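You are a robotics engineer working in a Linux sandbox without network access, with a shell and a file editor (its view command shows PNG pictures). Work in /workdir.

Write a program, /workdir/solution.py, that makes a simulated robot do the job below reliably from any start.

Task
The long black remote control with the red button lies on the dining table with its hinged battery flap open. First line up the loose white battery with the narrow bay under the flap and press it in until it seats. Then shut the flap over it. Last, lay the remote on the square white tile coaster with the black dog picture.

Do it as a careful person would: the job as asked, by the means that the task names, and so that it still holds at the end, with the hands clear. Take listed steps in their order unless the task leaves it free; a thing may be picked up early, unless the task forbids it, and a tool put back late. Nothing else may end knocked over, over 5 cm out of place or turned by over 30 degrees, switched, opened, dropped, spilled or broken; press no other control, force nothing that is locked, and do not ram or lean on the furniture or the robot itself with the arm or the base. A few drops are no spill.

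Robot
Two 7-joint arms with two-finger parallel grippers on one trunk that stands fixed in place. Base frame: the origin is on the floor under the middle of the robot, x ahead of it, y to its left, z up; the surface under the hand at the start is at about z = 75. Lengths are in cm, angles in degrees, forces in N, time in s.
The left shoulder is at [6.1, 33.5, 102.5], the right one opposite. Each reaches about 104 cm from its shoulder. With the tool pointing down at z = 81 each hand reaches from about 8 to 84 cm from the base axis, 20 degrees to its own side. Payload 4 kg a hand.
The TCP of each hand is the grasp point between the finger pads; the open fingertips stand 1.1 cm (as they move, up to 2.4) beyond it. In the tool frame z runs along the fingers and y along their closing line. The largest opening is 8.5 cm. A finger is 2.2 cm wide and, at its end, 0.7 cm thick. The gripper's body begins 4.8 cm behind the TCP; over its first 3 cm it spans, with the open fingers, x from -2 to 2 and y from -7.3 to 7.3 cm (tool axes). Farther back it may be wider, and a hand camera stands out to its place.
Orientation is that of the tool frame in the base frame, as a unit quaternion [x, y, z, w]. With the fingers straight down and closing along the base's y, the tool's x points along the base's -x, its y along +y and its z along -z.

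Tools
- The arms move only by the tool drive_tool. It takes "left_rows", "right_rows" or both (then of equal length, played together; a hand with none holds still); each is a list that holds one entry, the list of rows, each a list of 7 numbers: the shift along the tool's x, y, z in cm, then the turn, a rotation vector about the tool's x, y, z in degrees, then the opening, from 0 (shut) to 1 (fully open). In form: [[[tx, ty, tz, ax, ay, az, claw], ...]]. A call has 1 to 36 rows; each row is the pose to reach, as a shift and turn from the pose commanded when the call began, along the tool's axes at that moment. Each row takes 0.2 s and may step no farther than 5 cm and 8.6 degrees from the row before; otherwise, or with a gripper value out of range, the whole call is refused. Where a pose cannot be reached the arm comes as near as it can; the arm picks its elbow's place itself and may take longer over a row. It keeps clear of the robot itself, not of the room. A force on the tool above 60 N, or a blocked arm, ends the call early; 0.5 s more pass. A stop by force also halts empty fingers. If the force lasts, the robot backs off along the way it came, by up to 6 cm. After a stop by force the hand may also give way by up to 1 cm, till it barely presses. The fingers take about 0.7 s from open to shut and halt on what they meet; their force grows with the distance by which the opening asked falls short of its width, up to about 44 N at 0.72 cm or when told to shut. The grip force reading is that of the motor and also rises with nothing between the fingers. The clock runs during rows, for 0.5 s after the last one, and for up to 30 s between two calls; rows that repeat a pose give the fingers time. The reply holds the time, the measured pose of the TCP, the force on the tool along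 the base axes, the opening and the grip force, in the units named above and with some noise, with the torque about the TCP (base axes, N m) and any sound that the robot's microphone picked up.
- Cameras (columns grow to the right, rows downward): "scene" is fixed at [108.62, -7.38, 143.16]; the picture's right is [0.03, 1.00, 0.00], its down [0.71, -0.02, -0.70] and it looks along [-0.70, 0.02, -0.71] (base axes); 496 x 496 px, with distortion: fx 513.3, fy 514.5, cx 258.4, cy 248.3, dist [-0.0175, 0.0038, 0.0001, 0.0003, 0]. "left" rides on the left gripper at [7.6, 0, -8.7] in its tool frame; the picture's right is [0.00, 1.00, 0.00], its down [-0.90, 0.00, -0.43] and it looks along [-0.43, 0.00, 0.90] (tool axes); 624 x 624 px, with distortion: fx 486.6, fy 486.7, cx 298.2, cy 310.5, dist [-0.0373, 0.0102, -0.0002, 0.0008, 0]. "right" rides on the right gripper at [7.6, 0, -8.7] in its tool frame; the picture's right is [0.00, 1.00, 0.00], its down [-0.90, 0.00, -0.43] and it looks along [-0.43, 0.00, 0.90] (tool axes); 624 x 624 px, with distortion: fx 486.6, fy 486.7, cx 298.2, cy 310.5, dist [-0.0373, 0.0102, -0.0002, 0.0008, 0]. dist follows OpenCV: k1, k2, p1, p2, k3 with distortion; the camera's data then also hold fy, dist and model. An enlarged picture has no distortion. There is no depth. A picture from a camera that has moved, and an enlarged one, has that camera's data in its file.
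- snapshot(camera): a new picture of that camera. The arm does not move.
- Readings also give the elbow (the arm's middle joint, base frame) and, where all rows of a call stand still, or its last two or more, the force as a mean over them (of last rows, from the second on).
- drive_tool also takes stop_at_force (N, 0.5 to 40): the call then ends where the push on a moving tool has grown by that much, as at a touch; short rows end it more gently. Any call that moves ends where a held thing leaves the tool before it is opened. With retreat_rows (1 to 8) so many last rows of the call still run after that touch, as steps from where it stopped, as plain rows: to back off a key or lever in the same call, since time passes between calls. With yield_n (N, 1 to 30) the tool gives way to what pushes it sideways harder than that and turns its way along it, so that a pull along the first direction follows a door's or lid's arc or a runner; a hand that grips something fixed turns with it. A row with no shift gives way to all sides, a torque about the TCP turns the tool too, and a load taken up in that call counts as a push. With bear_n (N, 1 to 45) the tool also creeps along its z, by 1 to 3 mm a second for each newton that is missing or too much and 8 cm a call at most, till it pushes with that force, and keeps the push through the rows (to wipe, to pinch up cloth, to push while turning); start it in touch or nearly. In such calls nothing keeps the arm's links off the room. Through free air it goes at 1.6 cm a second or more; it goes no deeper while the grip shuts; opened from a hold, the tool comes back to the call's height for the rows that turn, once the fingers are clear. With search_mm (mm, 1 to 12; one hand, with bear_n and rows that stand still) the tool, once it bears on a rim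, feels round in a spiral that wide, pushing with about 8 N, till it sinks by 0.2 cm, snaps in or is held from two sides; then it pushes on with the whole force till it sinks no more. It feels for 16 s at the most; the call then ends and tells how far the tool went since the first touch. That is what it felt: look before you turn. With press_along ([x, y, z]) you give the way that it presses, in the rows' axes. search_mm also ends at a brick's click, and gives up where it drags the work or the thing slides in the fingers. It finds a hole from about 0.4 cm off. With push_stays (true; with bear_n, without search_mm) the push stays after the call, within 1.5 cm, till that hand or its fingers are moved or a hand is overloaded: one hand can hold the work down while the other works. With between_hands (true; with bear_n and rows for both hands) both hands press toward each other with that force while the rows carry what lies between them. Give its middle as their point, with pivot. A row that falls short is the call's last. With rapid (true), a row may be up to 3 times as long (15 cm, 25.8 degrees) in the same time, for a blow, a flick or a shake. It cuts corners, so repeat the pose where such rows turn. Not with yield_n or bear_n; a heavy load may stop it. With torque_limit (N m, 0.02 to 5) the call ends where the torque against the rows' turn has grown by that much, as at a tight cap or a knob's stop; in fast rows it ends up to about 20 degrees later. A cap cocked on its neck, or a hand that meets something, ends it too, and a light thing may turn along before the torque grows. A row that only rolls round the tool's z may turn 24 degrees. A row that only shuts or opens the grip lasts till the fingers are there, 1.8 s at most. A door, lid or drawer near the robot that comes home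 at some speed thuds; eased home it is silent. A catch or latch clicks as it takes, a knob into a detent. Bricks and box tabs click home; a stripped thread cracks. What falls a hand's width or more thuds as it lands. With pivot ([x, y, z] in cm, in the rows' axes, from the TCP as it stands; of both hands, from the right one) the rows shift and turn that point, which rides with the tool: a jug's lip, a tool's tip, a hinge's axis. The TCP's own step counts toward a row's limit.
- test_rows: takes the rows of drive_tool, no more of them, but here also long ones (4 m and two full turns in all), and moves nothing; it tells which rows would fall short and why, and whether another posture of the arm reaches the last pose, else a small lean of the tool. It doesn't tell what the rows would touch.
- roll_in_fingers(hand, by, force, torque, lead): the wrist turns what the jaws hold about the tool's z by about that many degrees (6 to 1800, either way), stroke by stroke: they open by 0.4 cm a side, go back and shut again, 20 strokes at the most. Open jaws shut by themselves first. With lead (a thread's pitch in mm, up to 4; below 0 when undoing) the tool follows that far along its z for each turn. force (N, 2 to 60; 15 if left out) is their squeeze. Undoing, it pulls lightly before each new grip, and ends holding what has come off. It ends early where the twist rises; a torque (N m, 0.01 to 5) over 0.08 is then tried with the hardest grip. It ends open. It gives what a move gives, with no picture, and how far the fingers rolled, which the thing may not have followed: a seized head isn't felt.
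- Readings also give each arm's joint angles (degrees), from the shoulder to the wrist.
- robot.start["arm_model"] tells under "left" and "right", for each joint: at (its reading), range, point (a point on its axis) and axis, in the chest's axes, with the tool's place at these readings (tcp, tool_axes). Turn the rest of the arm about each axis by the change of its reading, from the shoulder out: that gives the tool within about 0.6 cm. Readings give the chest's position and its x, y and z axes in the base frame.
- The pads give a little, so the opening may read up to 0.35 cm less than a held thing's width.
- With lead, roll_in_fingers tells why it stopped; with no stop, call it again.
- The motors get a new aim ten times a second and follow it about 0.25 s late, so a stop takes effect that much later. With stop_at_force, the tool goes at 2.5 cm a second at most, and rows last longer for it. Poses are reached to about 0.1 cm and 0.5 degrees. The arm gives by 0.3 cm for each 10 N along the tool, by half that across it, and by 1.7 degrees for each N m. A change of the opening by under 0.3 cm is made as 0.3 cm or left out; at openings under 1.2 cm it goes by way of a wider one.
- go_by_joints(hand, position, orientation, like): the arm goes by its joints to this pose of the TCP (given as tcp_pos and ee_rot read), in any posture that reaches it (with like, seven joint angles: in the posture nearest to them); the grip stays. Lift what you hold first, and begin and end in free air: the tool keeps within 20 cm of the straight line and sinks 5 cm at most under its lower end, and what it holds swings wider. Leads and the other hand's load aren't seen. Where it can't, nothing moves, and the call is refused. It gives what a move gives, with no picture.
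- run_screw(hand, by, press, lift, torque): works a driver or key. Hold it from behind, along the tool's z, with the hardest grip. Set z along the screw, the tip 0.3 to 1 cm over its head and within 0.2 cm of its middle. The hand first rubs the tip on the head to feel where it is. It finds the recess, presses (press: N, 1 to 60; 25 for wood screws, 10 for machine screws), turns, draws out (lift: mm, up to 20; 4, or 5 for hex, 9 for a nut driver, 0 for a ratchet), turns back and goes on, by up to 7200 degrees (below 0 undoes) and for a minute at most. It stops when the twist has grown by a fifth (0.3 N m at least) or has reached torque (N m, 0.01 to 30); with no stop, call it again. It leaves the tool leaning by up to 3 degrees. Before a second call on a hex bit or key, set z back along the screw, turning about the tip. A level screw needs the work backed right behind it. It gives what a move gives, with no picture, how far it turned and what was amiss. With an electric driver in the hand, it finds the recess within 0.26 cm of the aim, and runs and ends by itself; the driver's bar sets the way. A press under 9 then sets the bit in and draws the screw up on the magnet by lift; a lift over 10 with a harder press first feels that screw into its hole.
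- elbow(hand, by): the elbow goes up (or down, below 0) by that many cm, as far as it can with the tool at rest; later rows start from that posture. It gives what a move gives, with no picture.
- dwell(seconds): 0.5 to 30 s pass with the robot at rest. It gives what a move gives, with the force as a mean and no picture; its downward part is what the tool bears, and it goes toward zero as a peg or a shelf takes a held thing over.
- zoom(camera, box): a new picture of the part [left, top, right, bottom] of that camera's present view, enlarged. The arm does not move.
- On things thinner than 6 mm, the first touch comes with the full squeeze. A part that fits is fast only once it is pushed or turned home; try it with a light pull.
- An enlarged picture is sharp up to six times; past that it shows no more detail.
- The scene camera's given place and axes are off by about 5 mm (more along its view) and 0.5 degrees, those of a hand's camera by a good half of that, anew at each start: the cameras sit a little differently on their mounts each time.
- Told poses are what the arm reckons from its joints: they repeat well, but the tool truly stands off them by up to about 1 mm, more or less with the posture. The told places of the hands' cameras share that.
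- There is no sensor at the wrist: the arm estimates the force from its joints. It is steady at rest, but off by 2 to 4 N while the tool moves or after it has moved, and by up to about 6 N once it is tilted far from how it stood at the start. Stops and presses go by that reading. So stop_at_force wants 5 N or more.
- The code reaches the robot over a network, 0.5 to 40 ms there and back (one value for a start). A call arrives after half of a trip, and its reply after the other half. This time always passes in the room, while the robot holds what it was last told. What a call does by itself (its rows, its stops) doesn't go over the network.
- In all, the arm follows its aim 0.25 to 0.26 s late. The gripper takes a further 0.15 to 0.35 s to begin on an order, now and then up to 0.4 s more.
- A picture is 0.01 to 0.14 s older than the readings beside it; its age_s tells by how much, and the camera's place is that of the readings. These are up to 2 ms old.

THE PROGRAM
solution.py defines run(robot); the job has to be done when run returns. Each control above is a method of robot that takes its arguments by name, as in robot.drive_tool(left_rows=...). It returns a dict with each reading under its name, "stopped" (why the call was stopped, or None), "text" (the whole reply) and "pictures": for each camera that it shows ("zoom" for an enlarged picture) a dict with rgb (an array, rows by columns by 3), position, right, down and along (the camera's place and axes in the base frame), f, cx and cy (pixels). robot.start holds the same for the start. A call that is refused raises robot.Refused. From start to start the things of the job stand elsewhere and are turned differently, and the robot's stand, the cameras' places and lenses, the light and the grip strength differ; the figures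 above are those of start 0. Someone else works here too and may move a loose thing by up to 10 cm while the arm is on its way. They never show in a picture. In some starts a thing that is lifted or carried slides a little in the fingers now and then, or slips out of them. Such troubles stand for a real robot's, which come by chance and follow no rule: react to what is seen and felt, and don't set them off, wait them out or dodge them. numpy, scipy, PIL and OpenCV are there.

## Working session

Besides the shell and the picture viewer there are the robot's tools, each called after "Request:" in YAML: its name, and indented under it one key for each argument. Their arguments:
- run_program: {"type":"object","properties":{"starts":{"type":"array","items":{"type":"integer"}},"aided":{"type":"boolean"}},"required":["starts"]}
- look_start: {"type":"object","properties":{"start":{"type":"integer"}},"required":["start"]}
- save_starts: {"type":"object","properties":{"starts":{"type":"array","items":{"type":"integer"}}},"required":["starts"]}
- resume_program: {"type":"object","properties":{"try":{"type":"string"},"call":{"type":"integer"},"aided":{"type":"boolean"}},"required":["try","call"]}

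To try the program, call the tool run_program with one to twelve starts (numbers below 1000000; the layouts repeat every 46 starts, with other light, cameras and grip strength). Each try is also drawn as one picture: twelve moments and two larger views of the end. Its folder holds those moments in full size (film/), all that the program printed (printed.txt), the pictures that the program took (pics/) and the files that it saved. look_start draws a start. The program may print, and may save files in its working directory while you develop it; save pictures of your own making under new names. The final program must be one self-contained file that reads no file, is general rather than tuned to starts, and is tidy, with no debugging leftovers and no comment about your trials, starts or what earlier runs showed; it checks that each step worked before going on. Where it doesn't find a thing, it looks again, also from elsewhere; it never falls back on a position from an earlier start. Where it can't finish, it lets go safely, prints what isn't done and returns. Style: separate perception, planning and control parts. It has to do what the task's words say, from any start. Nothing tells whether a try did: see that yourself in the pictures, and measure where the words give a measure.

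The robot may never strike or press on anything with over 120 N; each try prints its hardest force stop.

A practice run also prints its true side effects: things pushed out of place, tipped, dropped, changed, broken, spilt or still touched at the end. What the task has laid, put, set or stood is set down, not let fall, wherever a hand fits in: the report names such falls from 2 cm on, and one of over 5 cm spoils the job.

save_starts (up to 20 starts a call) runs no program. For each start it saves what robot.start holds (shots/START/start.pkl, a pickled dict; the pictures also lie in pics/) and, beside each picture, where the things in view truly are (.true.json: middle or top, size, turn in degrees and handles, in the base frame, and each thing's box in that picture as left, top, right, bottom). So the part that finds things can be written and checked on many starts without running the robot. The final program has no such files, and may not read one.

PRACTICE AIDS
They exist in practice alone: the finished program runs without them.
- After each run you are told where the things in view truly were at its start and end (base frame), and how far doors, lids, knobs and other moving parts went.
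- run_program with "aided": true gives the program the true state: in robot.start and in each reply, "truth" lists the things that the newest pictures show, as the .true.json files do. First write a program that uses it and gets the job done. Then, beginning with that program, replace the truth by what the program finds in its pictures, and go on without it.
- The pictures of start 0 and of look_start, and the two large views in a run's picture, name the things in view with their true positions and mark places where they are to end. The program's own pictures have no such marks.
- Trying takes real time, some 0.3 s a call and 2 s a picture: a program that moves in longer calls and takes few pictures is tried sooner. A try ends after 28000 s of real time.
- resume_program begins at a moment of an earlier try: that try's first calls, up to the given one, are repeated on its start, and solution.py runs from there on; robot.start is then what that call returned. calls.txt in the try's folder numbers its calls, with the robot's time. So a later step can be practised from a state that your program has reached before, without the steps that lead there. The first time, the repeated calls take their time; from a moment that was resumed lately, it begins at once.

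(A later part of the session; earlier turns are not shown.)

Request:
run_program:
  starts: [122,123,124,125,126,127,128,129,130,131,132,133]

```text
start 122: the program ran to its end; ended at 297 s after 133 calls; force stops 0; side effects: none; picture: runs/039_start122/film.png
truly, at the start (base frame, cm): remote control middle [70.5, 2.4, 76.0], turned 93.0 degrees; remote control battery flap middle [73.4, 2.6, 80.2], turned to 118.0 degrees (shut 0.0, open 125.0); tile coaster middle [60.2, -15.7, 75.4], turned 74.0 degrees; battery middle [73.1, 20.0, 75.7], turned -180.0 degrees; remote control power button middle [64.3, 2.1, 77.2], slid to -0.0 (shut 0.0, open 0.2); remote control channel up button middle [69.6, 4.2, 77.2], slid to -0.0 (shut 0.0, open 0.2); remote control channel down button middle [69.8, 0.6, 77.2], slid to -0.0 (shut 0.0, open 0.2); front charger bay middle [93.8, 21.7, 78.6], slid to -0.0 (shut 0.0, open 0.0); battery charger middle [93.0, 19.2, 76.5], turned -180.0 degrees; back charger bay middle [93.8, 17.5, 78.6], slid to -0.0 (shut 0.0, open 0.0); arc lighter middle [98.3, 30.0, 75.7], turned -90.0 degrees; candle snuffer middle [95.8, 36.0, 76.6], turned -90.0 degrees
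truly, at the end (base frame, cm): remote control middle [60.1, -15.7, 76.8], turned 170.0 degrees; remote control battery flap middle [61.3, -8.7, 77.6], turned to -0.0 degrees (shut 0.0, open 125.0); tile coaster middle [60.2, -15.7, 75.4], turned 74.0 degrees; remote control power button middle [59.1, -21.9, 78.0], slid to -0.0 (shut 0.0, open 0.2); remote control channel up button middle [58.2, -16.2, 78.0], slid to -0.0 (shut 0.0, open 0.2); remote control channel down button middle [61.7, -16.8, 78.0], slid to -0.0 (shut 0.0, open 0.2); battery middle [61.2, -9.5, 76.9], turned 171.0 degrees
truly, parts that move: remote control battery flap turns from 0 (shut) to 125 (open) degrees: 118 at the start, -0 to 122.4 on the way, -0 at the end; remote control power button slides from 0 (shut) to 2 (open) mm: -0 at the start, -0 to -0 on the way, -0 at the end; remote control channel up button slides from 0 (shut) to 2 (open) mm: -0 at the start, -0 to -0 on the way, -0 at the end; remote control channel down button slides from 0 (shut) to 2 (open) mm: -0 at the start, -0 to -0 on the way, -0 at the end; front charger bay slides from 0 (shut) to 0 (open) mm: -0 at the start, -0 to -0 on the way, -0 at the end; back charger bay slides from 0 (shut) to 0 (open) mm: -0 at the start, -0 to -0 on the way, -0 at the end; lighter switch slides from 0 (shut) to 10 (open) mm: 0 at the start, 0 to 0 on the way, 0 at the end; battery tester test button slides from 0 (shut) to 2 (open) mm: -0 at the start, -0 to -0 on the way, -0 at the end
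Moving the remote control with the right hand.
Putting the battery into the bay with the left hand.
Shutting the flap with the left hand.
Laying the remote control on the coaster with the right hand.
Done: the battery is seated, the flap is shut and the remote control lies on the coaster.

start 123: the program ran to its end; ended at 364 s after 149 calls; force stops 0; side effects: none; picture: runs/039_start123/film.png
truly, at the start (base frame, cm): remote control middle [76.0, 2.0, 76.0], turned 39.0 degrees; remote control battery flap middle [77.8, -0.3, 80.2], turned to 118.0 degrees (shut 0.0, open 125.0); tile coaster middle [73.8, -18.1, 75.4], turned -37.0 degrees; battery middle [73.1, 15.0, 75.7], turned 180.0 degrees; remote control power button middle [72.0, 6.8, 77.2], slid to -0.0 (shut 0.0, open 0.2); candle lid middle [95.0, -25.0, 85.2], turned 180.0 degrees; remote control channel down button middle [74.0, 1.5, 77.2], slid to -0.0 (shut 0.0, open 0.2); jar candle middle [95.0, -25.0, 80.0], turned 180.0 degrees; remote control channel up button middle [76.8, 3.8, 77.2], slid to -0.0 (shut 0.0, open 0.2)
truly, at the end (base frame, cm): remote control middle [74.1, -17.9, 76.8], turned 160.0 degrees; remote control battery flap middle [76.5, -11.2, 77.6], turned to -0.0 degrees (shut 0.0, open 125.0); tile coaster middle [73.8, -18.1, 75.4], turned -37.0 degrees; remote control power button middle [71.9, -23.8, 78.0], slid to -0.0 (shut 0.0, open 0.2); remote control channel up button middle [72.1, -18.1, 78.0], slid to -0.0 (shut 0.0, open 0.2); remote control channel down button middle [75.5, -19.3, 78.0], slid to -0.0 (shut 0.0, open 0.2); battery tester test button middle [84.6, 53.0, 77.2], slid to -0.0 (shut 0.0, open 0.2); battery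 middle [76.3, -11.9, 76.9], turned 159.0 degrees
truly, parts that move: remote control battery flap turns from 0 (shut) to 125 (open) degrees: 118 at the start, -0 to 119.4 on the way, -0 at the end; remote control power button slides from 0 (shut) to 2 (open) mm: -0 at the start, -0 to -0 on the way, -0 at the end; remote control channel down button slides from 0 (shut) to 2 (open) mm: -0 at the start, -0 to -0 on the way, -0 at the end; remote control channel up button slides from 0 (shut) to 2 (open) mm: -0 at the start, -0 to -0 on the way, -0 at the end; battery tester test button slides from 0 (shut) to 2 (open) mm: -0 at the start, -0 to -0 on the way, -0 at the end; front charger bay slides from 0 (shut) to 0 (open) mm: -0 at the start, -0 to -0 on the way, -0 at the end; back charger bay slides from 0 (shut) to 0 (open) mm: -0 at the start, -0 to -0 on the way, -0 at the end; lighter switch slides from 0 (shut) to 10 (open) mm: 0 at the start, 0 to 0 on the way, 0 at the end
Moving the remote control with the left hand.
Putting the battery into the bay with the left hand.
Shutting the flap with the left hand.
Laying the remote control on the coaster with the right hand.
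Done: the battery is seated, the flap is shut and the remote control lies on the coaster.

start 124: the program ran to its end; ended at 299 s after 134 calls; force stops 0; side effects: none; picture: runs/039_start124/film.png
truly, at the start (base frame, cm): remote control middle [79.4, -5.0, 76.0], turned 29.0 degrees; remote control battery flap middle [80.8, -7.5, 80.2], turned to 118.0 degrees (shut 0.0, open 125.0); tile coaster middle [62.3, -25.4, 75.4], turned -70.0 degrees; battery middle [73.1, 25.0, 75.7], turned 180.0 degrees; remote control power button middle [76.4, 0.5, 77.2], slid to -0.0 (shut 0.0, open 0.2); remote control channel down button middle [77.4, -5.1, 77.2], slid to -0.0 (shut 0.0, open 0.2); remote control channel up button middle [80.6, -3.3, 77.2], slid to -0.0 (shut 0.0, open 0.2)
truly, at the end (base frame, cm): remote control middle [62.2, -25.1, 76.8], turned 150.0 degrees; remote control battery flap middle [65.7, -19.0, 77.6], turned to -0.0 degrees (shut 0.0, open 125.0); tile coaster middle [62.3, -25.4, 75.4], turned -70.0 degrees; remote control power button middle [59.0, -30.5, 78.0], slid to -0.0 (shut 0.0, open 0.2); remote control channel up button middle [60.2, -24.9, 78.0], slid to -0.0 (shut 0.0, open 0.2); remote control channel down button middle [63.3, -26.7, 78.0], slid to -0.0 (shut 0.0, open 0.2); battery middle [65.4, -19.6, 76.9], turned 150.0 degrees
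truly, parts that move: remote control battery flap turns from 0 (shut) to 125 (open) degrees: 118 at the start, -0 to 118.1 on the way, -0 at the end; remote control power button slides from 0 (shut) to 2 (open) mm: -0 at the start, -0 to -0 on the way, -0 at the end; remote control channel down button slides from 0 (shut) to 2 (open) mm: -0 at the start, -0 to -0 on the way, -0 at the end; remote control channel up button slides from 0 (shut) to 2 (open) mm: -0 at the start, -0 to -0 on the way, -0 at the end; front charger bay slides from 0 (shut) to 0 (open) mm: -0 at the start, -0 to -0 on the way, -0 at the end; back charger bay slides from 0 (shut) to 0 (open) mm: -0 at the start, -0 to -0 on the way, -0 at the end; lighter switch slides from 0 (shut) to 10 (open) mm: 0 at the start, 0 to 0 on the way, 0 at the end; battery tester test button slides from 0 (shut) to 2 (open) mm: -0 at the start, -0 to -0 on the way, -0 at the end
Moving the remote control with the left hand.
Putting the battery into the bay with the left hand.
Shutting the flap with the left hand.
Laying the remote control on the coaster with the right hand.
Done: the battery is seated, the flap is shut and the remote control lies on the coaster.

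start 125: the program ran to its end; ended at 298 s after 132 calls; force stops 0; side effects: none; picture: runs/039_start125/film.png
truly, at the start (base frame, cm): remote control middle [84.2, 0.2, 76.0], turned -95.0 degrees; remote control battery flap middle [81.3, 0.5, 80.2], turned to 118.0 degrees (shut 0.0, open 125.0); tile coaster middle [61.1, -12.1, 75.4], turned 179.0 degrees; candle lid middle [90.0, -20.0, 85.2], turned -180.0 degrees; jar candle middle [90.0, -20.0, 80.0], turned -180.0 degrees; battery middle [68.1, 20.0, 75.7], turned -180.0 degrees; remote control channel up button middle [84.9, -1.6, 77.2], slid to -0.0 (shut 0.0, open 0.2); remote control channel down button middle [85.1, 1.9, 77.2], slid to -0.0 (shut 0.0, open 0.2)
truly, at the end (base frame, cm): remote control middle [61.1, -12.1, 76.8], turned 160.0 degrees; remote control battery flap middle [63.5, -5.4, 77.6], turned to -0.0 degrees (shut 0.0, open 125.0); tile coaster middle [61.1, -12.1, 75.4], turned 179.0 degrees; remote control power button middle [59.0, -18.0, 78.0], slid to -0.0 (shut 0.0, open 0.2); remote control channel down button middle [62.5, -13.5, 78.0], slid to -0.0 (shut 0.0, open 0.2); remote control channel up button middle [59.1, -12.3, 78.0], slid to -0.0 (shut 0.0, open 0.2); battery middle [63.3, -6.1, 76.9], turned 161.0 degrees; candle lid middle [90.0, -20.0, 85.2], turned -180.0 degrees
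truly, parts that move: remote control battery flap turns from 0 (shut) to 125 (open) degrees: 118 at the start, -0 to 125 on the way, -0 at the end; remote control channel up button slides from 0 (shut) to 2 (open) mm: -0 at the start, -0 to -0 on the way, -0 at the end; remote control channel down button slides from 0 (shut) to 2 (open) mm: -0 at the start, -0 to -0 on the way, -0 at the end; front charger bay slides from 0 (shut) to 0 (open) mm: -0 at the start, -0 to -0 on the way, -0 at the end; back charger bay slides from 0 (shut) to 0 (open) mm: -0 at the start, -0 to -0 on the way, -0 at the end; lighter switch slides from 0 (shut) to 10 (open) mm: 0 at the start, 0 to 0 on the way, 0 at the end; remote control power button slides from 0 (shut) to 2 (open) mm: -0 at the start, -0 to -0 on the way, -0 at the end
Moving the remote control with the left hand.
Putting the battery into the bay with the left hand.
Shutting the flap with the left hand.
Laying the remote control on the coaster with the right hand.
Done: the battery is seated, the flap is shut and the remote control lies on the coaster.

start 126: the program ran to its end; ended at 304 s after 134 calls; force stops 0; side effects: none; picture: runs/039_start126/film.png
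truly, at the start (base frame, cm): remote control middle [89.6, -6.7, 76.0], turned 70.0 degrees; remote control battery flap middle [92.3, -7.7, 80.2], turned to 118.0 degrees (shut 0.0, open 125.0); tile coaster middle [56.6, -21.7, 75.4], turned -43.0 degrees; battery middle [68.1, 20.0, 75.7], turned -180.0 degrees; candle lid middle [90.0, -20.0, 85.2], turned -180.0 degrees; front charger bay middle [88.8, 21.7, 78.6], slid to -0.0 (shut 0.0, open 0.0)
truly, at the end (base frame, cm): remote control middle [56.7, -21.7, 76.8], turned 170.0 degrees; remote control battery flap middle [58.0, -14.7, 77.6], turned to -0.0 degrees (shut 0.0, open 125.0); tile coaster middle [56.6, -21.7, 75.4], turned -43.0 degrees; remote control power button middle [55.6, -27.9, 78.0], slid to -0.0 (shut 0.0, open 0.2); remote control channel down button middle [58.3, -22.9, 78.0], slid to -0.0 (shut 0.0, open 0.2); remote control channel up button middle [54.8, -22.2, 78.0], slid to -0.0 (shut 0.0, open 0.2); battery middle [57.9, -15.5, 76.9], turned 170.0 degrees; candle lid middle [90.0, -20.0, 85.2], turned -180.0 degrees
truly, parts that move: remote control battery flap turns from 0 (shut) to 125 (open) degrees: 118 at the start, -0 to 125 on the way, -0 at the end; front charger bay slides from 0 (shut) to 0 (open) mm: -0 at the start, -0 to -0 on the way, -0 at the end; back charger bay slides from 0 (shut) to 0 (open) mm: -0 at the start, -0 to -0 on the way, -0 at the end; lighter switch slides from 0 (shut) to 10 (open) mm: 0 at the start, 0 to 0 on the way, 0 at the end; remote control power button slides from 0 (shut) to 2 (open) mm: -0 at the start, -0 to -0 on the way, -0 at the end; remote control channel up button slides from 0 (shut) to 2 (open) mm: -0 at the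 start, -0 to -0 on the way, -0 at the end; remote control channel down button slides from 0 (shut) to 2 (open) mm: -0 at the start, -0 to -0 on the way, -0 at the end
Moving the remote control with the right hand.
Putting the battery into the bay with the left hand.
Shutting the flap with the left hand.
Laying the remote control on the coaster with the right hand.
Done: the battery is seated, the flap is shut and the remote control lies on the coaster.

start 127: the program ran to its end; ended at 431 s after 192 calls; force stops 0; side effects: none; picture: runs/039_start127/film.png
truly, at the start (base frame, cm): remote control middle [70.5, -10.9, 76.0], turned -175.0 degrees; remote control battery flap middle [70.2, -8.0, 80.2], turned to 118.0 degrees (shut 0.0, open 125.0); tile coaster middle [56.3, -31.2, 75.4], turned -99.0 degrees; battery middle [68.1, 20.0, 75.7], turned 180.0 degrees; remote control channel up button middle [68.8, -11.9, 77.2], slid to -0.0 (shut 0.0, open 0.2); remote control power button middle [71.0, -17.1, 77.2], slid to -0.0 (shut 0.0, open 0.2); remote control channel down button middle [72.3, -11.6, 77.2], slid to -0.0 (shut 0.0, open 0.2); back charger bay middle [88.8, 17.5, 78.6], slid to -0.0 (shut 0.0, open 0.0); front charger bay middle [88.8, 21.7, 78.6], slid to -0.0 (shut 0.0, open 0.0); battery charger middle [88.0, 19.2, 76.5], turned -180.0 degrees
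truly, at the end (base frame, cm): remote control middle [56.2, -31.5, 76.8], turned 170.0 degrees; remote control battery flap middle [57.4, -24.5, 77.6], turned to -0.0 degrees (shut 0.0, open 125.0); tile coaster middle [56.3, -31.2, 75.4], turned -99.0 degrees; remote control power button middle [55.1, -37.7, 78.0], slid to -0.0 (shut 0.0, open 0.2); remote control channel up button middle [54.2, -32.1, 78.0], slid to -0.0 (shut 0.0, open 0.2); remote control channel down button middle [57.8, -32.7, 78.0], slid to -0.0 (shut 0.0, open 0.2); battery middle [57.3, -25.3, 76.9], turned 170.0 degrees; candle lid middle [90.0, -20.0, 85.2], turned 180.0 degrees
truly, parts that move: remote control battery flap turns from 0 (shut) to 125 (open) degrees: 118 at the start, -0 to 120.5 on the way, -0 at the end; remote control channel up button slides from 0 (shut) to 2 (open) mm: -0 at the start, -0 to -0 on the way, -0 at the end; remote control power button slides from 0 (shut) to 2 (open) mm: -0 at the start, -0 to -0 on the way, -0 at the end; remote control channel down button slides from 0 (shut) to 2 (open) mm: -0 at the start, -0 to -0 on the way, -0 at the end; back charger bay slides from 0 (shut) to 0 (open) mm: -0 at the start, -0 to -0 on the way, -0 at the end; front charger bay slides from 0 (shut) to 0 (open) mm: -0 at the start, -0 to -0 on the way, -0 at the end; lighter switch slides from 0 (shut) to 10 (open) mm: 0 at the start, 0 to 0 on the way, 0 at the end
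Moving the remote control with the right hand.
Trouble: the thing slipped out of the fingers.
Moving the remote control with the right hand.
Trouble: the thing slipped out of the fingers.
Moving the remote control with the right hand.
Trouble: the thing slipped out of the fingers.
Putting the battery into the bay with the left hand.
Shutting the flap with the right hand.
Laying the remote control on the coaster with the right hand.
Done: the battery is seated, the flap is shut and the remote control lies on the coaster.

start 128: the program ran to its end; ended at 307 s after 137 calls; force stops 0; side effects: none; picture: runs/039_start128/film.png
truly, at the start (base frame, cm): remote control middle [81.1, -3.1, 76.0], turned -36.0 degrees; remote control battery flap middle [79.4, -5.4, 80.2], turned to 118.0 degrees (shut 0.0, open 125.0); tile coaster middle [57.7, -21.5, 75.4], turned -29.0 degrees; battery middle [68.1, 20.0, 75.7], turned 180.0 degrees; remote control channel down button middle [80.1, -1.4, 77.2], slid to -0.0 (shut 0.0, open 0.2); remote control power button middle [84.8, 1.9, 77.2], slid to -0.0 (shut 0.0, open 0.2); remote control channel up button middle [83.0, -3.5, 77.2], slid to -0.0 (shut 0.0, open 0.2); back charger bay middle [88.8, 17.5, 78.6], slid to -0.0 (shut 0.0, open 0.0); front charger bay middle [88.8, 21.7, 78.6], slid to -0.0 (shut 0.0, open 0.0); battery charger middle [88.0, 19.2, 76.5], turned -180.0 degrees; candle lid middle [90.0, -20.0, 85.2], turned 180.0 degrees
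truly, at the end (base frame, cm): remote control middle [57.5, -21.4, 76.8], turned -150.0 degrees; remote control battery flap middle [54.0, -15.2, 77.6], turned to -0.0 degrees (shut 0.0, open 125.0); tile coaster middle [57.7, -21.5, 75.4], turned -29.0 degrees; remote control power button middle [60.6, -26.8, 78.0], slid to -0.0 (shut 0.0, open 0.2); remote control channel up button middle [56.4, -23.0, 78.0], slid to -0.0 (shut 0.0, open 0.2); remote control channel down button middle [59.5, -21.2, 78.0], slid to -0.0 (shut 0.0, open 0.2); battery middle [54.4, -15.9, 76.9], turned -150.0 degrees; candle lid middle [90.0, -20.0, 85.2], turned 180.0 degrees
truly, parts that move: remote control battery flap turns from 0 (shut) to 125 (open) degrees: 118 at the start, -0 to 124.4 on the way, -0 at the end; remote control channel down button slides from 0 (shut) to 2 (open) mm: -0 at the start, -0 to -0 on the way, -0 at the end; remote control power button slides from 0 (shut) to 2 (open) mm: -0 at the start, -0 to -0 on the way, -0 at the end; remote control channel up button slides from 0 (shut) to 2 (open) mm: -0 at the start, -0 to -0 on the way, -0 at the end; back charger bay slides from 0 (shut) to 0 (open) mm: -0 at the start, -0 to -0 on the way, -0 at the end; front charger bay slides from 0 (shut) to 0 (open) mm: -0 at the start, -0 to -0 on the way, -0 at the end; lighter switch slides from 0 (shut) to 10 (open) mm: 0 at the start, 0 to 0 on the way, 0 at the end
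Moving the remote control with the right hand.
Putting the battery into the bay with the left hand.
Shutting the flap with the right hand.
Laying the remote control on the coaster with the right hand.
Done: the battery is seated, the flap is shut and the remote control lies on the coaster.

start 129: the program ran to its end; ended at 331 s after 132 calls; force stops 0; side effects: none; picture: runs/039_start129/film.png
truly, at the start (base frame, cm): remote control middle [91.7, -9.8, 76.0], turned 52.0 degrees; remote control battery flap middle [94.0, -11.5, 80.2], turned to 118.0 degrees (shut 0.0, open 125.0); tile coaster middle [63.0, -12.5, 75.4], turned 107.0 degrees; battery middle [68.1, 15.0, 75.7], turned -180.0 degrees; front charger bay middle [88.8, 16.7, 78.6], slid to -0.0 (shut 0.0, open 0.0); back charger bay middle [88.8, 12.5, 78.6], slid to -0.0 (shut 0.0, open 0.0); battery charger middle [88.0, 14.2, 76.5], turned -180.0 degrees; candle lid middle [90.0, -25.0, 85.2], turned -180.0 degrees
truly, at the end (base frame, cm): remote control middle [63.0, -12.5, 76.8], turned 140.0 degrees; remote control battery flap middle [67.6, -7.0, 77.6], turned to -0.0 degrees (shut 0.0, open 125.0); tile coaster middle [63.0, -12.5, 75.4], turned 107.0 degrees; remote control power button middle [59.1, -17.3, 78.0], slid to -0.0 (shut 0.0, open 0.2); remote control channel down button middle [63.9, -14.3, 78.0], slid to -0.0 (shut 0.0, open 0.2); remote control channel up button middle [61.1, -12.0, 78.0], slid to -0.0 (shut 0.0, open 0.2); candle lid middle [90.0, -25.0, 85.2], turned -180.0 degrees; battery middle [67.1, -7.6, 76.9], turned 140.0 degrees; battery tester middle [83.0, 53.0, 76.6], turned -90.0 degrees
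truly, parts that move: remote control battery flap turns from 0 (shut) to 125 (open) degrees: 118 at the start, 0 to 118.1 on the way, -0 at the end; front charger bay slides from 0 (shut) to 0 (open) mm: -0 at the start, -0 to -0 on the way, -0 at the end; back charger bay slides from 0 (shut) to 0 (open) mm: -0 at the start, -0 to -0 on the way, -0 at the end; battery tester test button slides from 0 (shut) to 2 (open) mm: -0 at the start, -0 to -0 on the way, -0 at the end; lighter switch slides from 0 (shut) to 10 (open) mm: 0 at the start, 0 to 0 on the way, 0 at the end; remote control power button slides from 0 (shut) to 2 (open) mm: -0 at the start, -0 to -0 on the way, -0 at the end; remote control channel up button slides from 0 (shut) to 2 (open) mm: -0 at the start, -0 to -0 on the way, -0 at the end; remote control channel down button slides from 0 (shut) to 2 (open) mm: -0 at the start, -0 to -0 on the way, -0 at the end
Moving the remote control with the left hand.
Putting the battery into the bay with the left hand.
Shutting the flap with the left hand.
Laying the remote control on the coaster with the right hand.
Done: the battery is seated, the flap is shut and the remote control lies on the coaster.

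start 130: the program ran to its end; ended at 295 s after 132 calls; force stops 0; side effects: none; picture: runs/039_start130/film.png
truly, at the start (base frame, cm): remote control middle [63.1, 12.6, 76.0], turned -65.0 degrees; remote control battery flap middle [60.5, 11.4, 80.2], turned to 118.0 degrees (shut 0.0, open 125.0); tile coaster middle [59.4, -16.9, 75.4], turned -152.0 degrees; remote control channel down button middle [63.1, 14.6, 77.2], slid to -0.0 (shut 0.0, open 0.2); battery middle [68.1, 25.0, 75.7], turned 180.0 degrees; remote control power button middle [68.8, 15.2, 77.2], slid to -0.0 (shut 0.0, open 0.2); remote control channel up button middle [64.6, 11.3, 77.2], slid to -0.0 (shut 0.0, open 0.2); front charger bay middle [88.8, 26.7, 78.6], slid to -0.0 (shut 0.0, open 0.0); back charger bay middle [88.8, 22.5, 78.6], slid to -0.0 (shut 0.0, open 0.0); battery charger middle [88.0, 24.2, 76.5], turned -180.0 degrees; arc lighter middle [93.3, 35.0, 75.7], turned -90.0 degrees; lighter switch middle [91.2, 35.0, 76.7], slid to 0.0 (shut 0.0, open 1.0); candle snuffer middle [90.8, 41.0, 76.6], turned -90.0 degrees
truly, at the end (base frame, cm): remote control middle [59.3, -17.0, 76.8], turned 160.0 degrees; remote control battery flap middle [61.7, -10.3, 77.6], turned to -0.0 degrees (shut 0.0, open 125.0); tile coaster middle [59.4, -16.9, 75.4], turned -152.0 degrees; remote control power button middle [57.2, -22.9, 78.0], slid to -0.0 (shut 0.0, open 0.2); remote control channel down button middle [60.7, -18.4, 78.0], slid to -0.0 (shut 0.0, open 0.2); remote control channel up button middle [57.3, -17.2, 78.0], slid to -0.0 (shut 0.0, open 0.2); battery middle [61.5, -11.1, 76.9], turned 160.0 degrees; front charger bay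 middle [88.8, 26.7, 78.6], slid to -0.0 (shut 0.0, open 0.0)
truly, parts that move: remote control battery flap turns from 0 (shut) to 125 (open) degrees: 118 at the start, -0 to 121.1 on the way, -0 at the end; remote control channel down button slides from 0 (shut) to 2 (open) mm: -0 at the start, -0 to -0 on the way, -0 at the end; remote control power button slides from 0 (shut) to 2 (open) mm: -0 at the start, -0 to -0 on the way, -0 at the end; remote control channel up button slides from 0 (shut) to 2 (open) mm: -0 at the start, -0 to -0 on the way, -0 at the end; front charger bay slides from 0 (shut) to 0 (open) mm: -0 at the start, -0 to -0 on the way, -0 at the end; back charger bay slides from 0 (shut) to 0 (open) mm: -0 at the start, -0 to -0 on the way, -0 at the end; lighter switch slides from 0 (shut) to 10 (open) mm: 0 at the start, 0 to 0 on the way, 0 at the end
Moving the remote control with the left hand.
Putting the battery into the bay with the left hand.
Shutting the flap with the left hand.
Laying the remote control on the coaster with the right hand.
Done: the battery is seated, the flap is shut and the remote control lies on the coaster.

start 131: the program ran to its end; ended at 337 s after 142 calls; force stops 0; side effects: none; picture: runs/039_start131/film.png
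truly, at the start (base frame, cm): remote control middle [55.5, 1.9, 76.0], turned -154.0 degrees; remote control battery flap middle [54.2, 4.5, 80.2], turned to 118.0 degrees (shut 0.0, open 125.0); tile coaster middle [56.6, -30.2, 75.4], turned 28.0 degrees; remote control power button middle [58.2, -3.7, 77.2], slid to -0.0 (shut 0.0, open 0.2); remote control channel up button middle [54.2, 0.3, 77.2], slid to -0.0 (shut 0.0, open 0.2); battery middle [68.1, 15.0, 75.7], turned 180.0 degrees; remote control channel down button middle [57.5, 1.9, 77.2], slid to -0.0 (shut 0.0, open 0.2); candle lid middle [90.0, -25.0, 85.2], turned 180.0 degrees
truly, at the end (base frame, cm): remote control middle [56.8, -30.1, 76.8], turned 179.0 degrees; remote control battery flap middle [56.9, -23.0, 77.6], turned to -0.0 degrees (shut 0.0, open 125.0); tile coaster middle [56.6, -30.2, 75.4], turned 28.0 degrees; remote control power button middle [56.8, -36.4, 78.0], slid to -0.0 (shut 0.0, open 0.2); remote control channel up button middle [55.0, -31.0, 78.0], slid to -0.0 (shut 0.0, open 0.2); remote control channel down button middle [58.6, -31.0, 78.0], slid to -0.0 (shut 0.0, open 0.2); battery middle [57.0, -23.8, 76.9], turned 180.0 degrees; candle lid middle [90.0, -25.0, 85.2], turned 180.0 degrees; battery tester middle [83.0, 53.0, 76.6], turned -90.0 degrees
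truly, parts that move: remote control battery flap turns from 0 (shut) to 125 (open) degrees: 118 at the start, -0 to 119.5 on the way, -0 at the end; remote control power button slides from 0 (shut) to 2 (open) mm: -0 at the start, -0 to -0 on the way, -0 at the end; remote control channel up button slides from 0 (shut) to 2 (open) mm: -0 at the start, -0 to -0 on the way, -0 at the end; remote control channel down button slides from 0 (shut) to 2 (open) mm: -0 at the start, -0 to -0 on the way, -0 at the end; battery tester test button slides from 0 (shut) to 2 (open) mm: -0 at the start, -0 to -0 on the way, -0 at the end; front charger bay slides from 0 (shut) to 0 (open) mm: -0 at the start, -0 to -0 on the way, -0 at the end; back charger bay slides from 0 (shut) to 0 (open) mm: -0 at the start, -0 to -0 on the way, -0 at the end; lighter switch slides from 0 (shut) to 10 (open) mm: 0 at the start, 0 to 0 on the way, 0 at the end
Moving the remote control with the right hand.
Putting the battery into the bay with the left hand.
Shutting the flap with the right hand.
Laying the remote control on the coaster with the right hand.
Done: the battery is seated, the flap is shut and the remote control lies on the coaster.

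start 132: the program ran to its end; ended at 355 s after 148 calls; force stops 0; side effects: none; picture: runs/039_start132/film.png
truly, at the start (base frame, cm): remote control middle [86.2, -7.0, 76.0], turned 99.0 degrees; remote control battery flap middle [89.1, -6.6, 80.2], turned to 118.0 degrees (shut 0.0, open 125.0); tile coaster middle [61.5, -13.5, 75.4], turned -51.0 degrees; battery middle [68.1, 20.0, 75.7], turned 180.0 degrees; candle lid middle [90.0, -20.0, 85.2], turned 180.0 degrees; remote control power button middle [80.1, -8.0, 77.2], slid to -0.0 (shut 0.0, open 0.2); back charger bay middle [88.8, 17.5, 78.6], slid to -0.0 (shut 0.0, open 0.0); front charger bay middle [88.8, 21.7, 78.6], slid to -0.0 (shut 0.0, open 0.0); jar candle middle [90.0, -20.0, 80.0], turned 180.0 degrees; battery charger middle [88.0, 19.2, 76.5], turned -180.0 degrees; remote control channel down button middle [85.7, -8.9, 77.2], slid to -0.0 (shut 0.0, open 0.2)
truly, at the end (base frame, cm): remote control middle [61.6, -13.5, 76.8], turned 150.0 degrees; remote control battery flap middle [65.1, -7.4, 77.6], turned to -0.0 degrees (shut 0.0, open 125.0); tile coaster middle [61.5, -13.5, 75.4], turned -51.0 degrees; remote control power button middle [58.5, -18.9, 78.0], slid to -0.0 (shut 0.0, open 0.2); remote control channel down button middle [62.7, -15.2, 78.0], slid to -0.0 (shut 0.0, open 0.2); remote control channel up button middle [59.6, -13.4, 78.0], slid to -0.0 (shut 0.0, open 0.2); battery middle [64.8, -8.1, 76.9], turned 151.0 degrees; candle lid middle [90.0, -20.0, 85.2], turned 180.0 degrees; battery tester middle [83.0, 58.0, 76.6], turned -90.0 degrees
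truly, parts that move: remote control battery flap turns from 0 (shut) to 125 (open) degrees: 118 at the start, -0 to 118.5 on the way, -0 at the end; remote control power button slides from 0 (shut) to 2 (open) mm: -0 at the start, -0 to -0 on the way, -0 at the end; back charger bay slides from 0 (shut) to 0 (open) mm: -0 at the start, -0 to -0 on the way, -0 at the end; front charger bay slides from 0 (shut) to 0 (open) mm: -0 at the start, -0 to -0 on the way, -0 at the end; remote control channel down button slides from 0 (shut) to 2 (open) mm: -0 at the start, -0 to -0 on the way, -0 at the end; lighter switch slides from 0 (shut) to 10 (open) mm: 0 at the start, 0 to 0 on the way, 0 at the end; remote control channel up button slides from 0 (shut) to 2 (open) mm: -0 at the start, -0 to -0 on the way, -0 at the end
Moving the remote control with the right hand.
Putting the battery into the bay with the left hand.
Shutting the flap with the left hand.
Laying the remote control on the coaster with the right hand.
Done: the battery is seated, the flap is shut and the remote control lies on the coaster.

start 133: the program ran to its end; ended at 378 s after 161 calls; force stops 0; side effects: none; picture: runs/039_start133/film.png
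truly, at the start (base frame, cm): remote control middle [86.6, -0.6, 76.0], turned 0.0 degrees; remote control battery flap middle [86.6, -3.5, 80.2], turned to 118.0 degrees (shut 0.0, open 125.0); tile coaster middle [57.1, -3.0, 75.4], turned -20.0 degrees; battery middle [68.1, 15.0, 75.7], turned 180.0 degrees; candle lid middle [90.0, -25.0, 85.2], turned 180.0 degrees; remote control channel down button middle [84.8, 0.3, 77.2], slid to -0.0 (shut 0.0, open 0.2); jar candle middle [90.0, -25.0, 80.0], turned 180.0 degrees
truly, at the end (base frame, cm): remote control middle [57.1, -3.1, 76.8], turned -150.0 degrees; remote control battery flap middle [53.6, 3.1, 77.6], turned to -0.0 degrees (shut 0.0, open 125.0); tile coaster middle [57.1, -3.0, 75.4], turned -20.0 degrees; remote control power button middle [60.2, -8.5, 78.0], slid to -0.0 (shut 0.0, open 0.2); remote control channel up button middle [56.0, -4.7, 78.0], slid to -0.0 (shut 0.0, open 0.2); candle lid middle [90.0, -25.0, 85.2], turned 180.0 degrees; battery tester middle [83.0, 53.0, 76.6], turned -90.0 degrees; remote control channel down button middle [59.1, -2.9, 78.0], slid to -0.0 (shut 0.0, open 0.2); battery middle [54.0, 2.5, 76.9], turned -151.0 degrees
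truly, parts that move: remote control battery flap turns from 0 (shut) to 125 (open) degrees: 118 at the start, -0 to 118.1 on the way, -0 at the end; remote control channel down button slides from 0 (shut) to 2 (open) mm: -0 at the start, -0 to -0 on the way, -0 at the end; battery tester test button slides from 0 (shut) to 2 (open) mm: -0 at the start, -0 to -0 on the way, -0 at the end; front charger bay slides from 0 (shut) to 0 (open) mm: -0 at the start, -0 to -0 on the way, -0 at the end; back charger bay slides from 0 (shut) to 0 (open) mm: -0 at the start, -0 to -0 on the way, -0 at the end; remote control power button slides from 0 (shut) to 2 (open) mm: -0 at the start, -0 to -0 on the way, -0 at the end; remote control channel up button slides from 0 (shut) to 2 (open) mm: -0 at the start, -0 to -0 on the way, -0 at the end; lighter switch slides from 0 (shut) to 10 (open) mm: 0 at the start, 0 to 0 on the way, 0 at the end
Moving the remote control with the left hand.
Moving the remote control with the right hand.
Putting the battery into the bay with the left hand.
Shutting the flap with the right hand.
Laying the remote control on the coaster with the right hand.
Done: the battery is seated, the flap is shut and the remote control lies on the coaster.
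```

View /workdir/runs/039_start127/film.png

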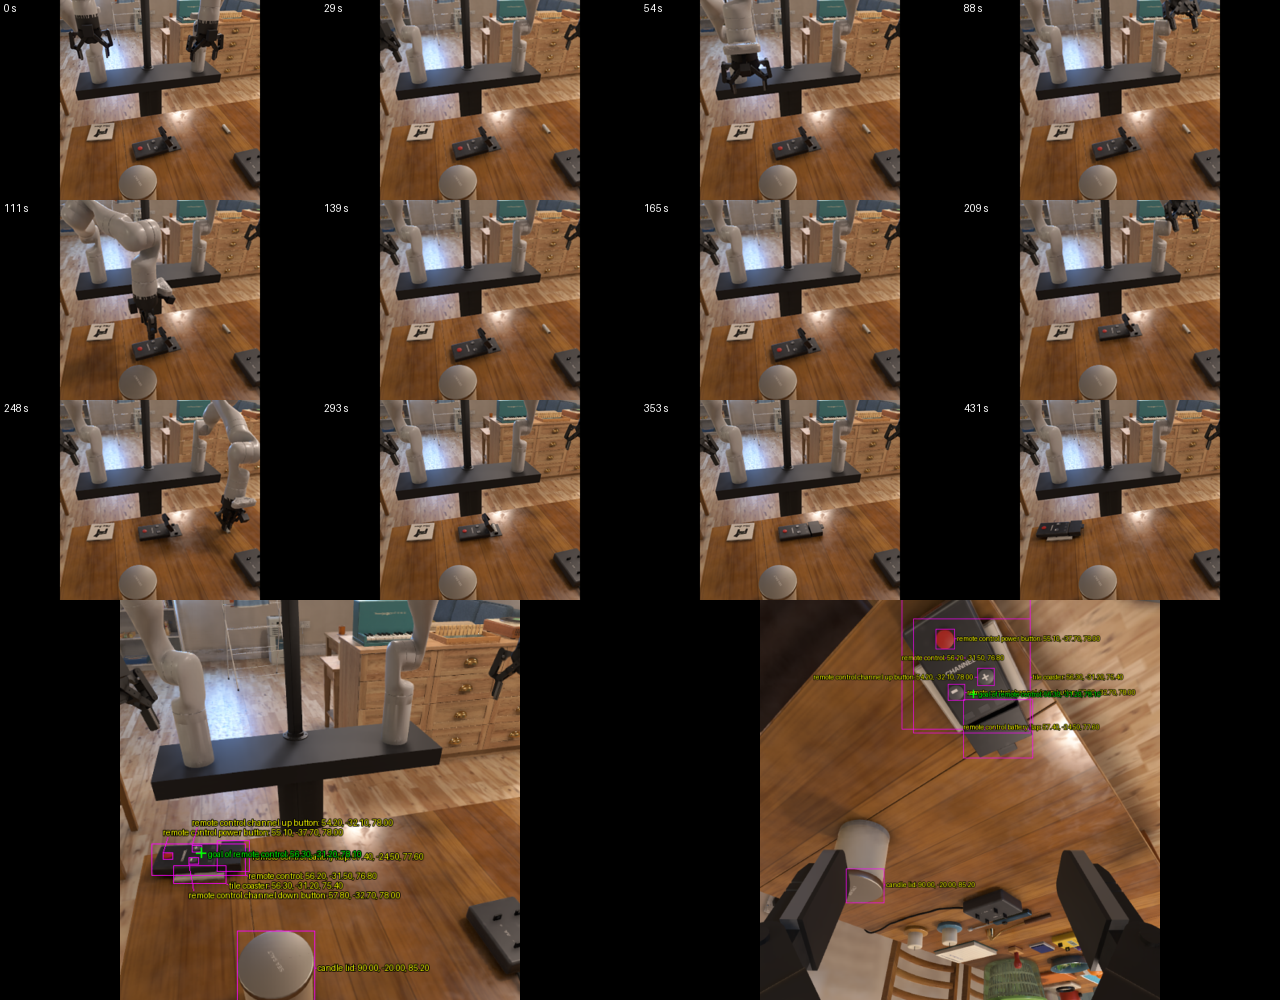

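```bash
cd /workdir && cmp solution.py dev/sol.py && echo same && md5sum solution.py && ls runs/039_start127 && grep -ci "snap\|click" runs/039_start*/calls.txt; grep -n -i "left the tool\|thud\|snap\b\|click" runs/039_start127/calls.txt | cut -c1-200 | head
```

```text
same
f8d434db595684e583ed9ac1f2107301  solution.py
calls.txt
film
film.png
pics
printed.txt
solution.py
runs/039_start122/calls.txt:37
runs/039_start123/calls.txt:39
runs/039_start124/calls.txt:37
runs/039_start125/calls.txt:37
runs/039_start126/calls.txt:37
runs/039_start127/calls.txt:60
runs/039_start128/calls.txt:38
runs/039_start129/calls.txt:37
runs/039_start130/calls.txt:37
runs/039_start131/calls.txt:39
runs/039_start132/calls.txt:40
runs/039_start133/calls.txt:45
```

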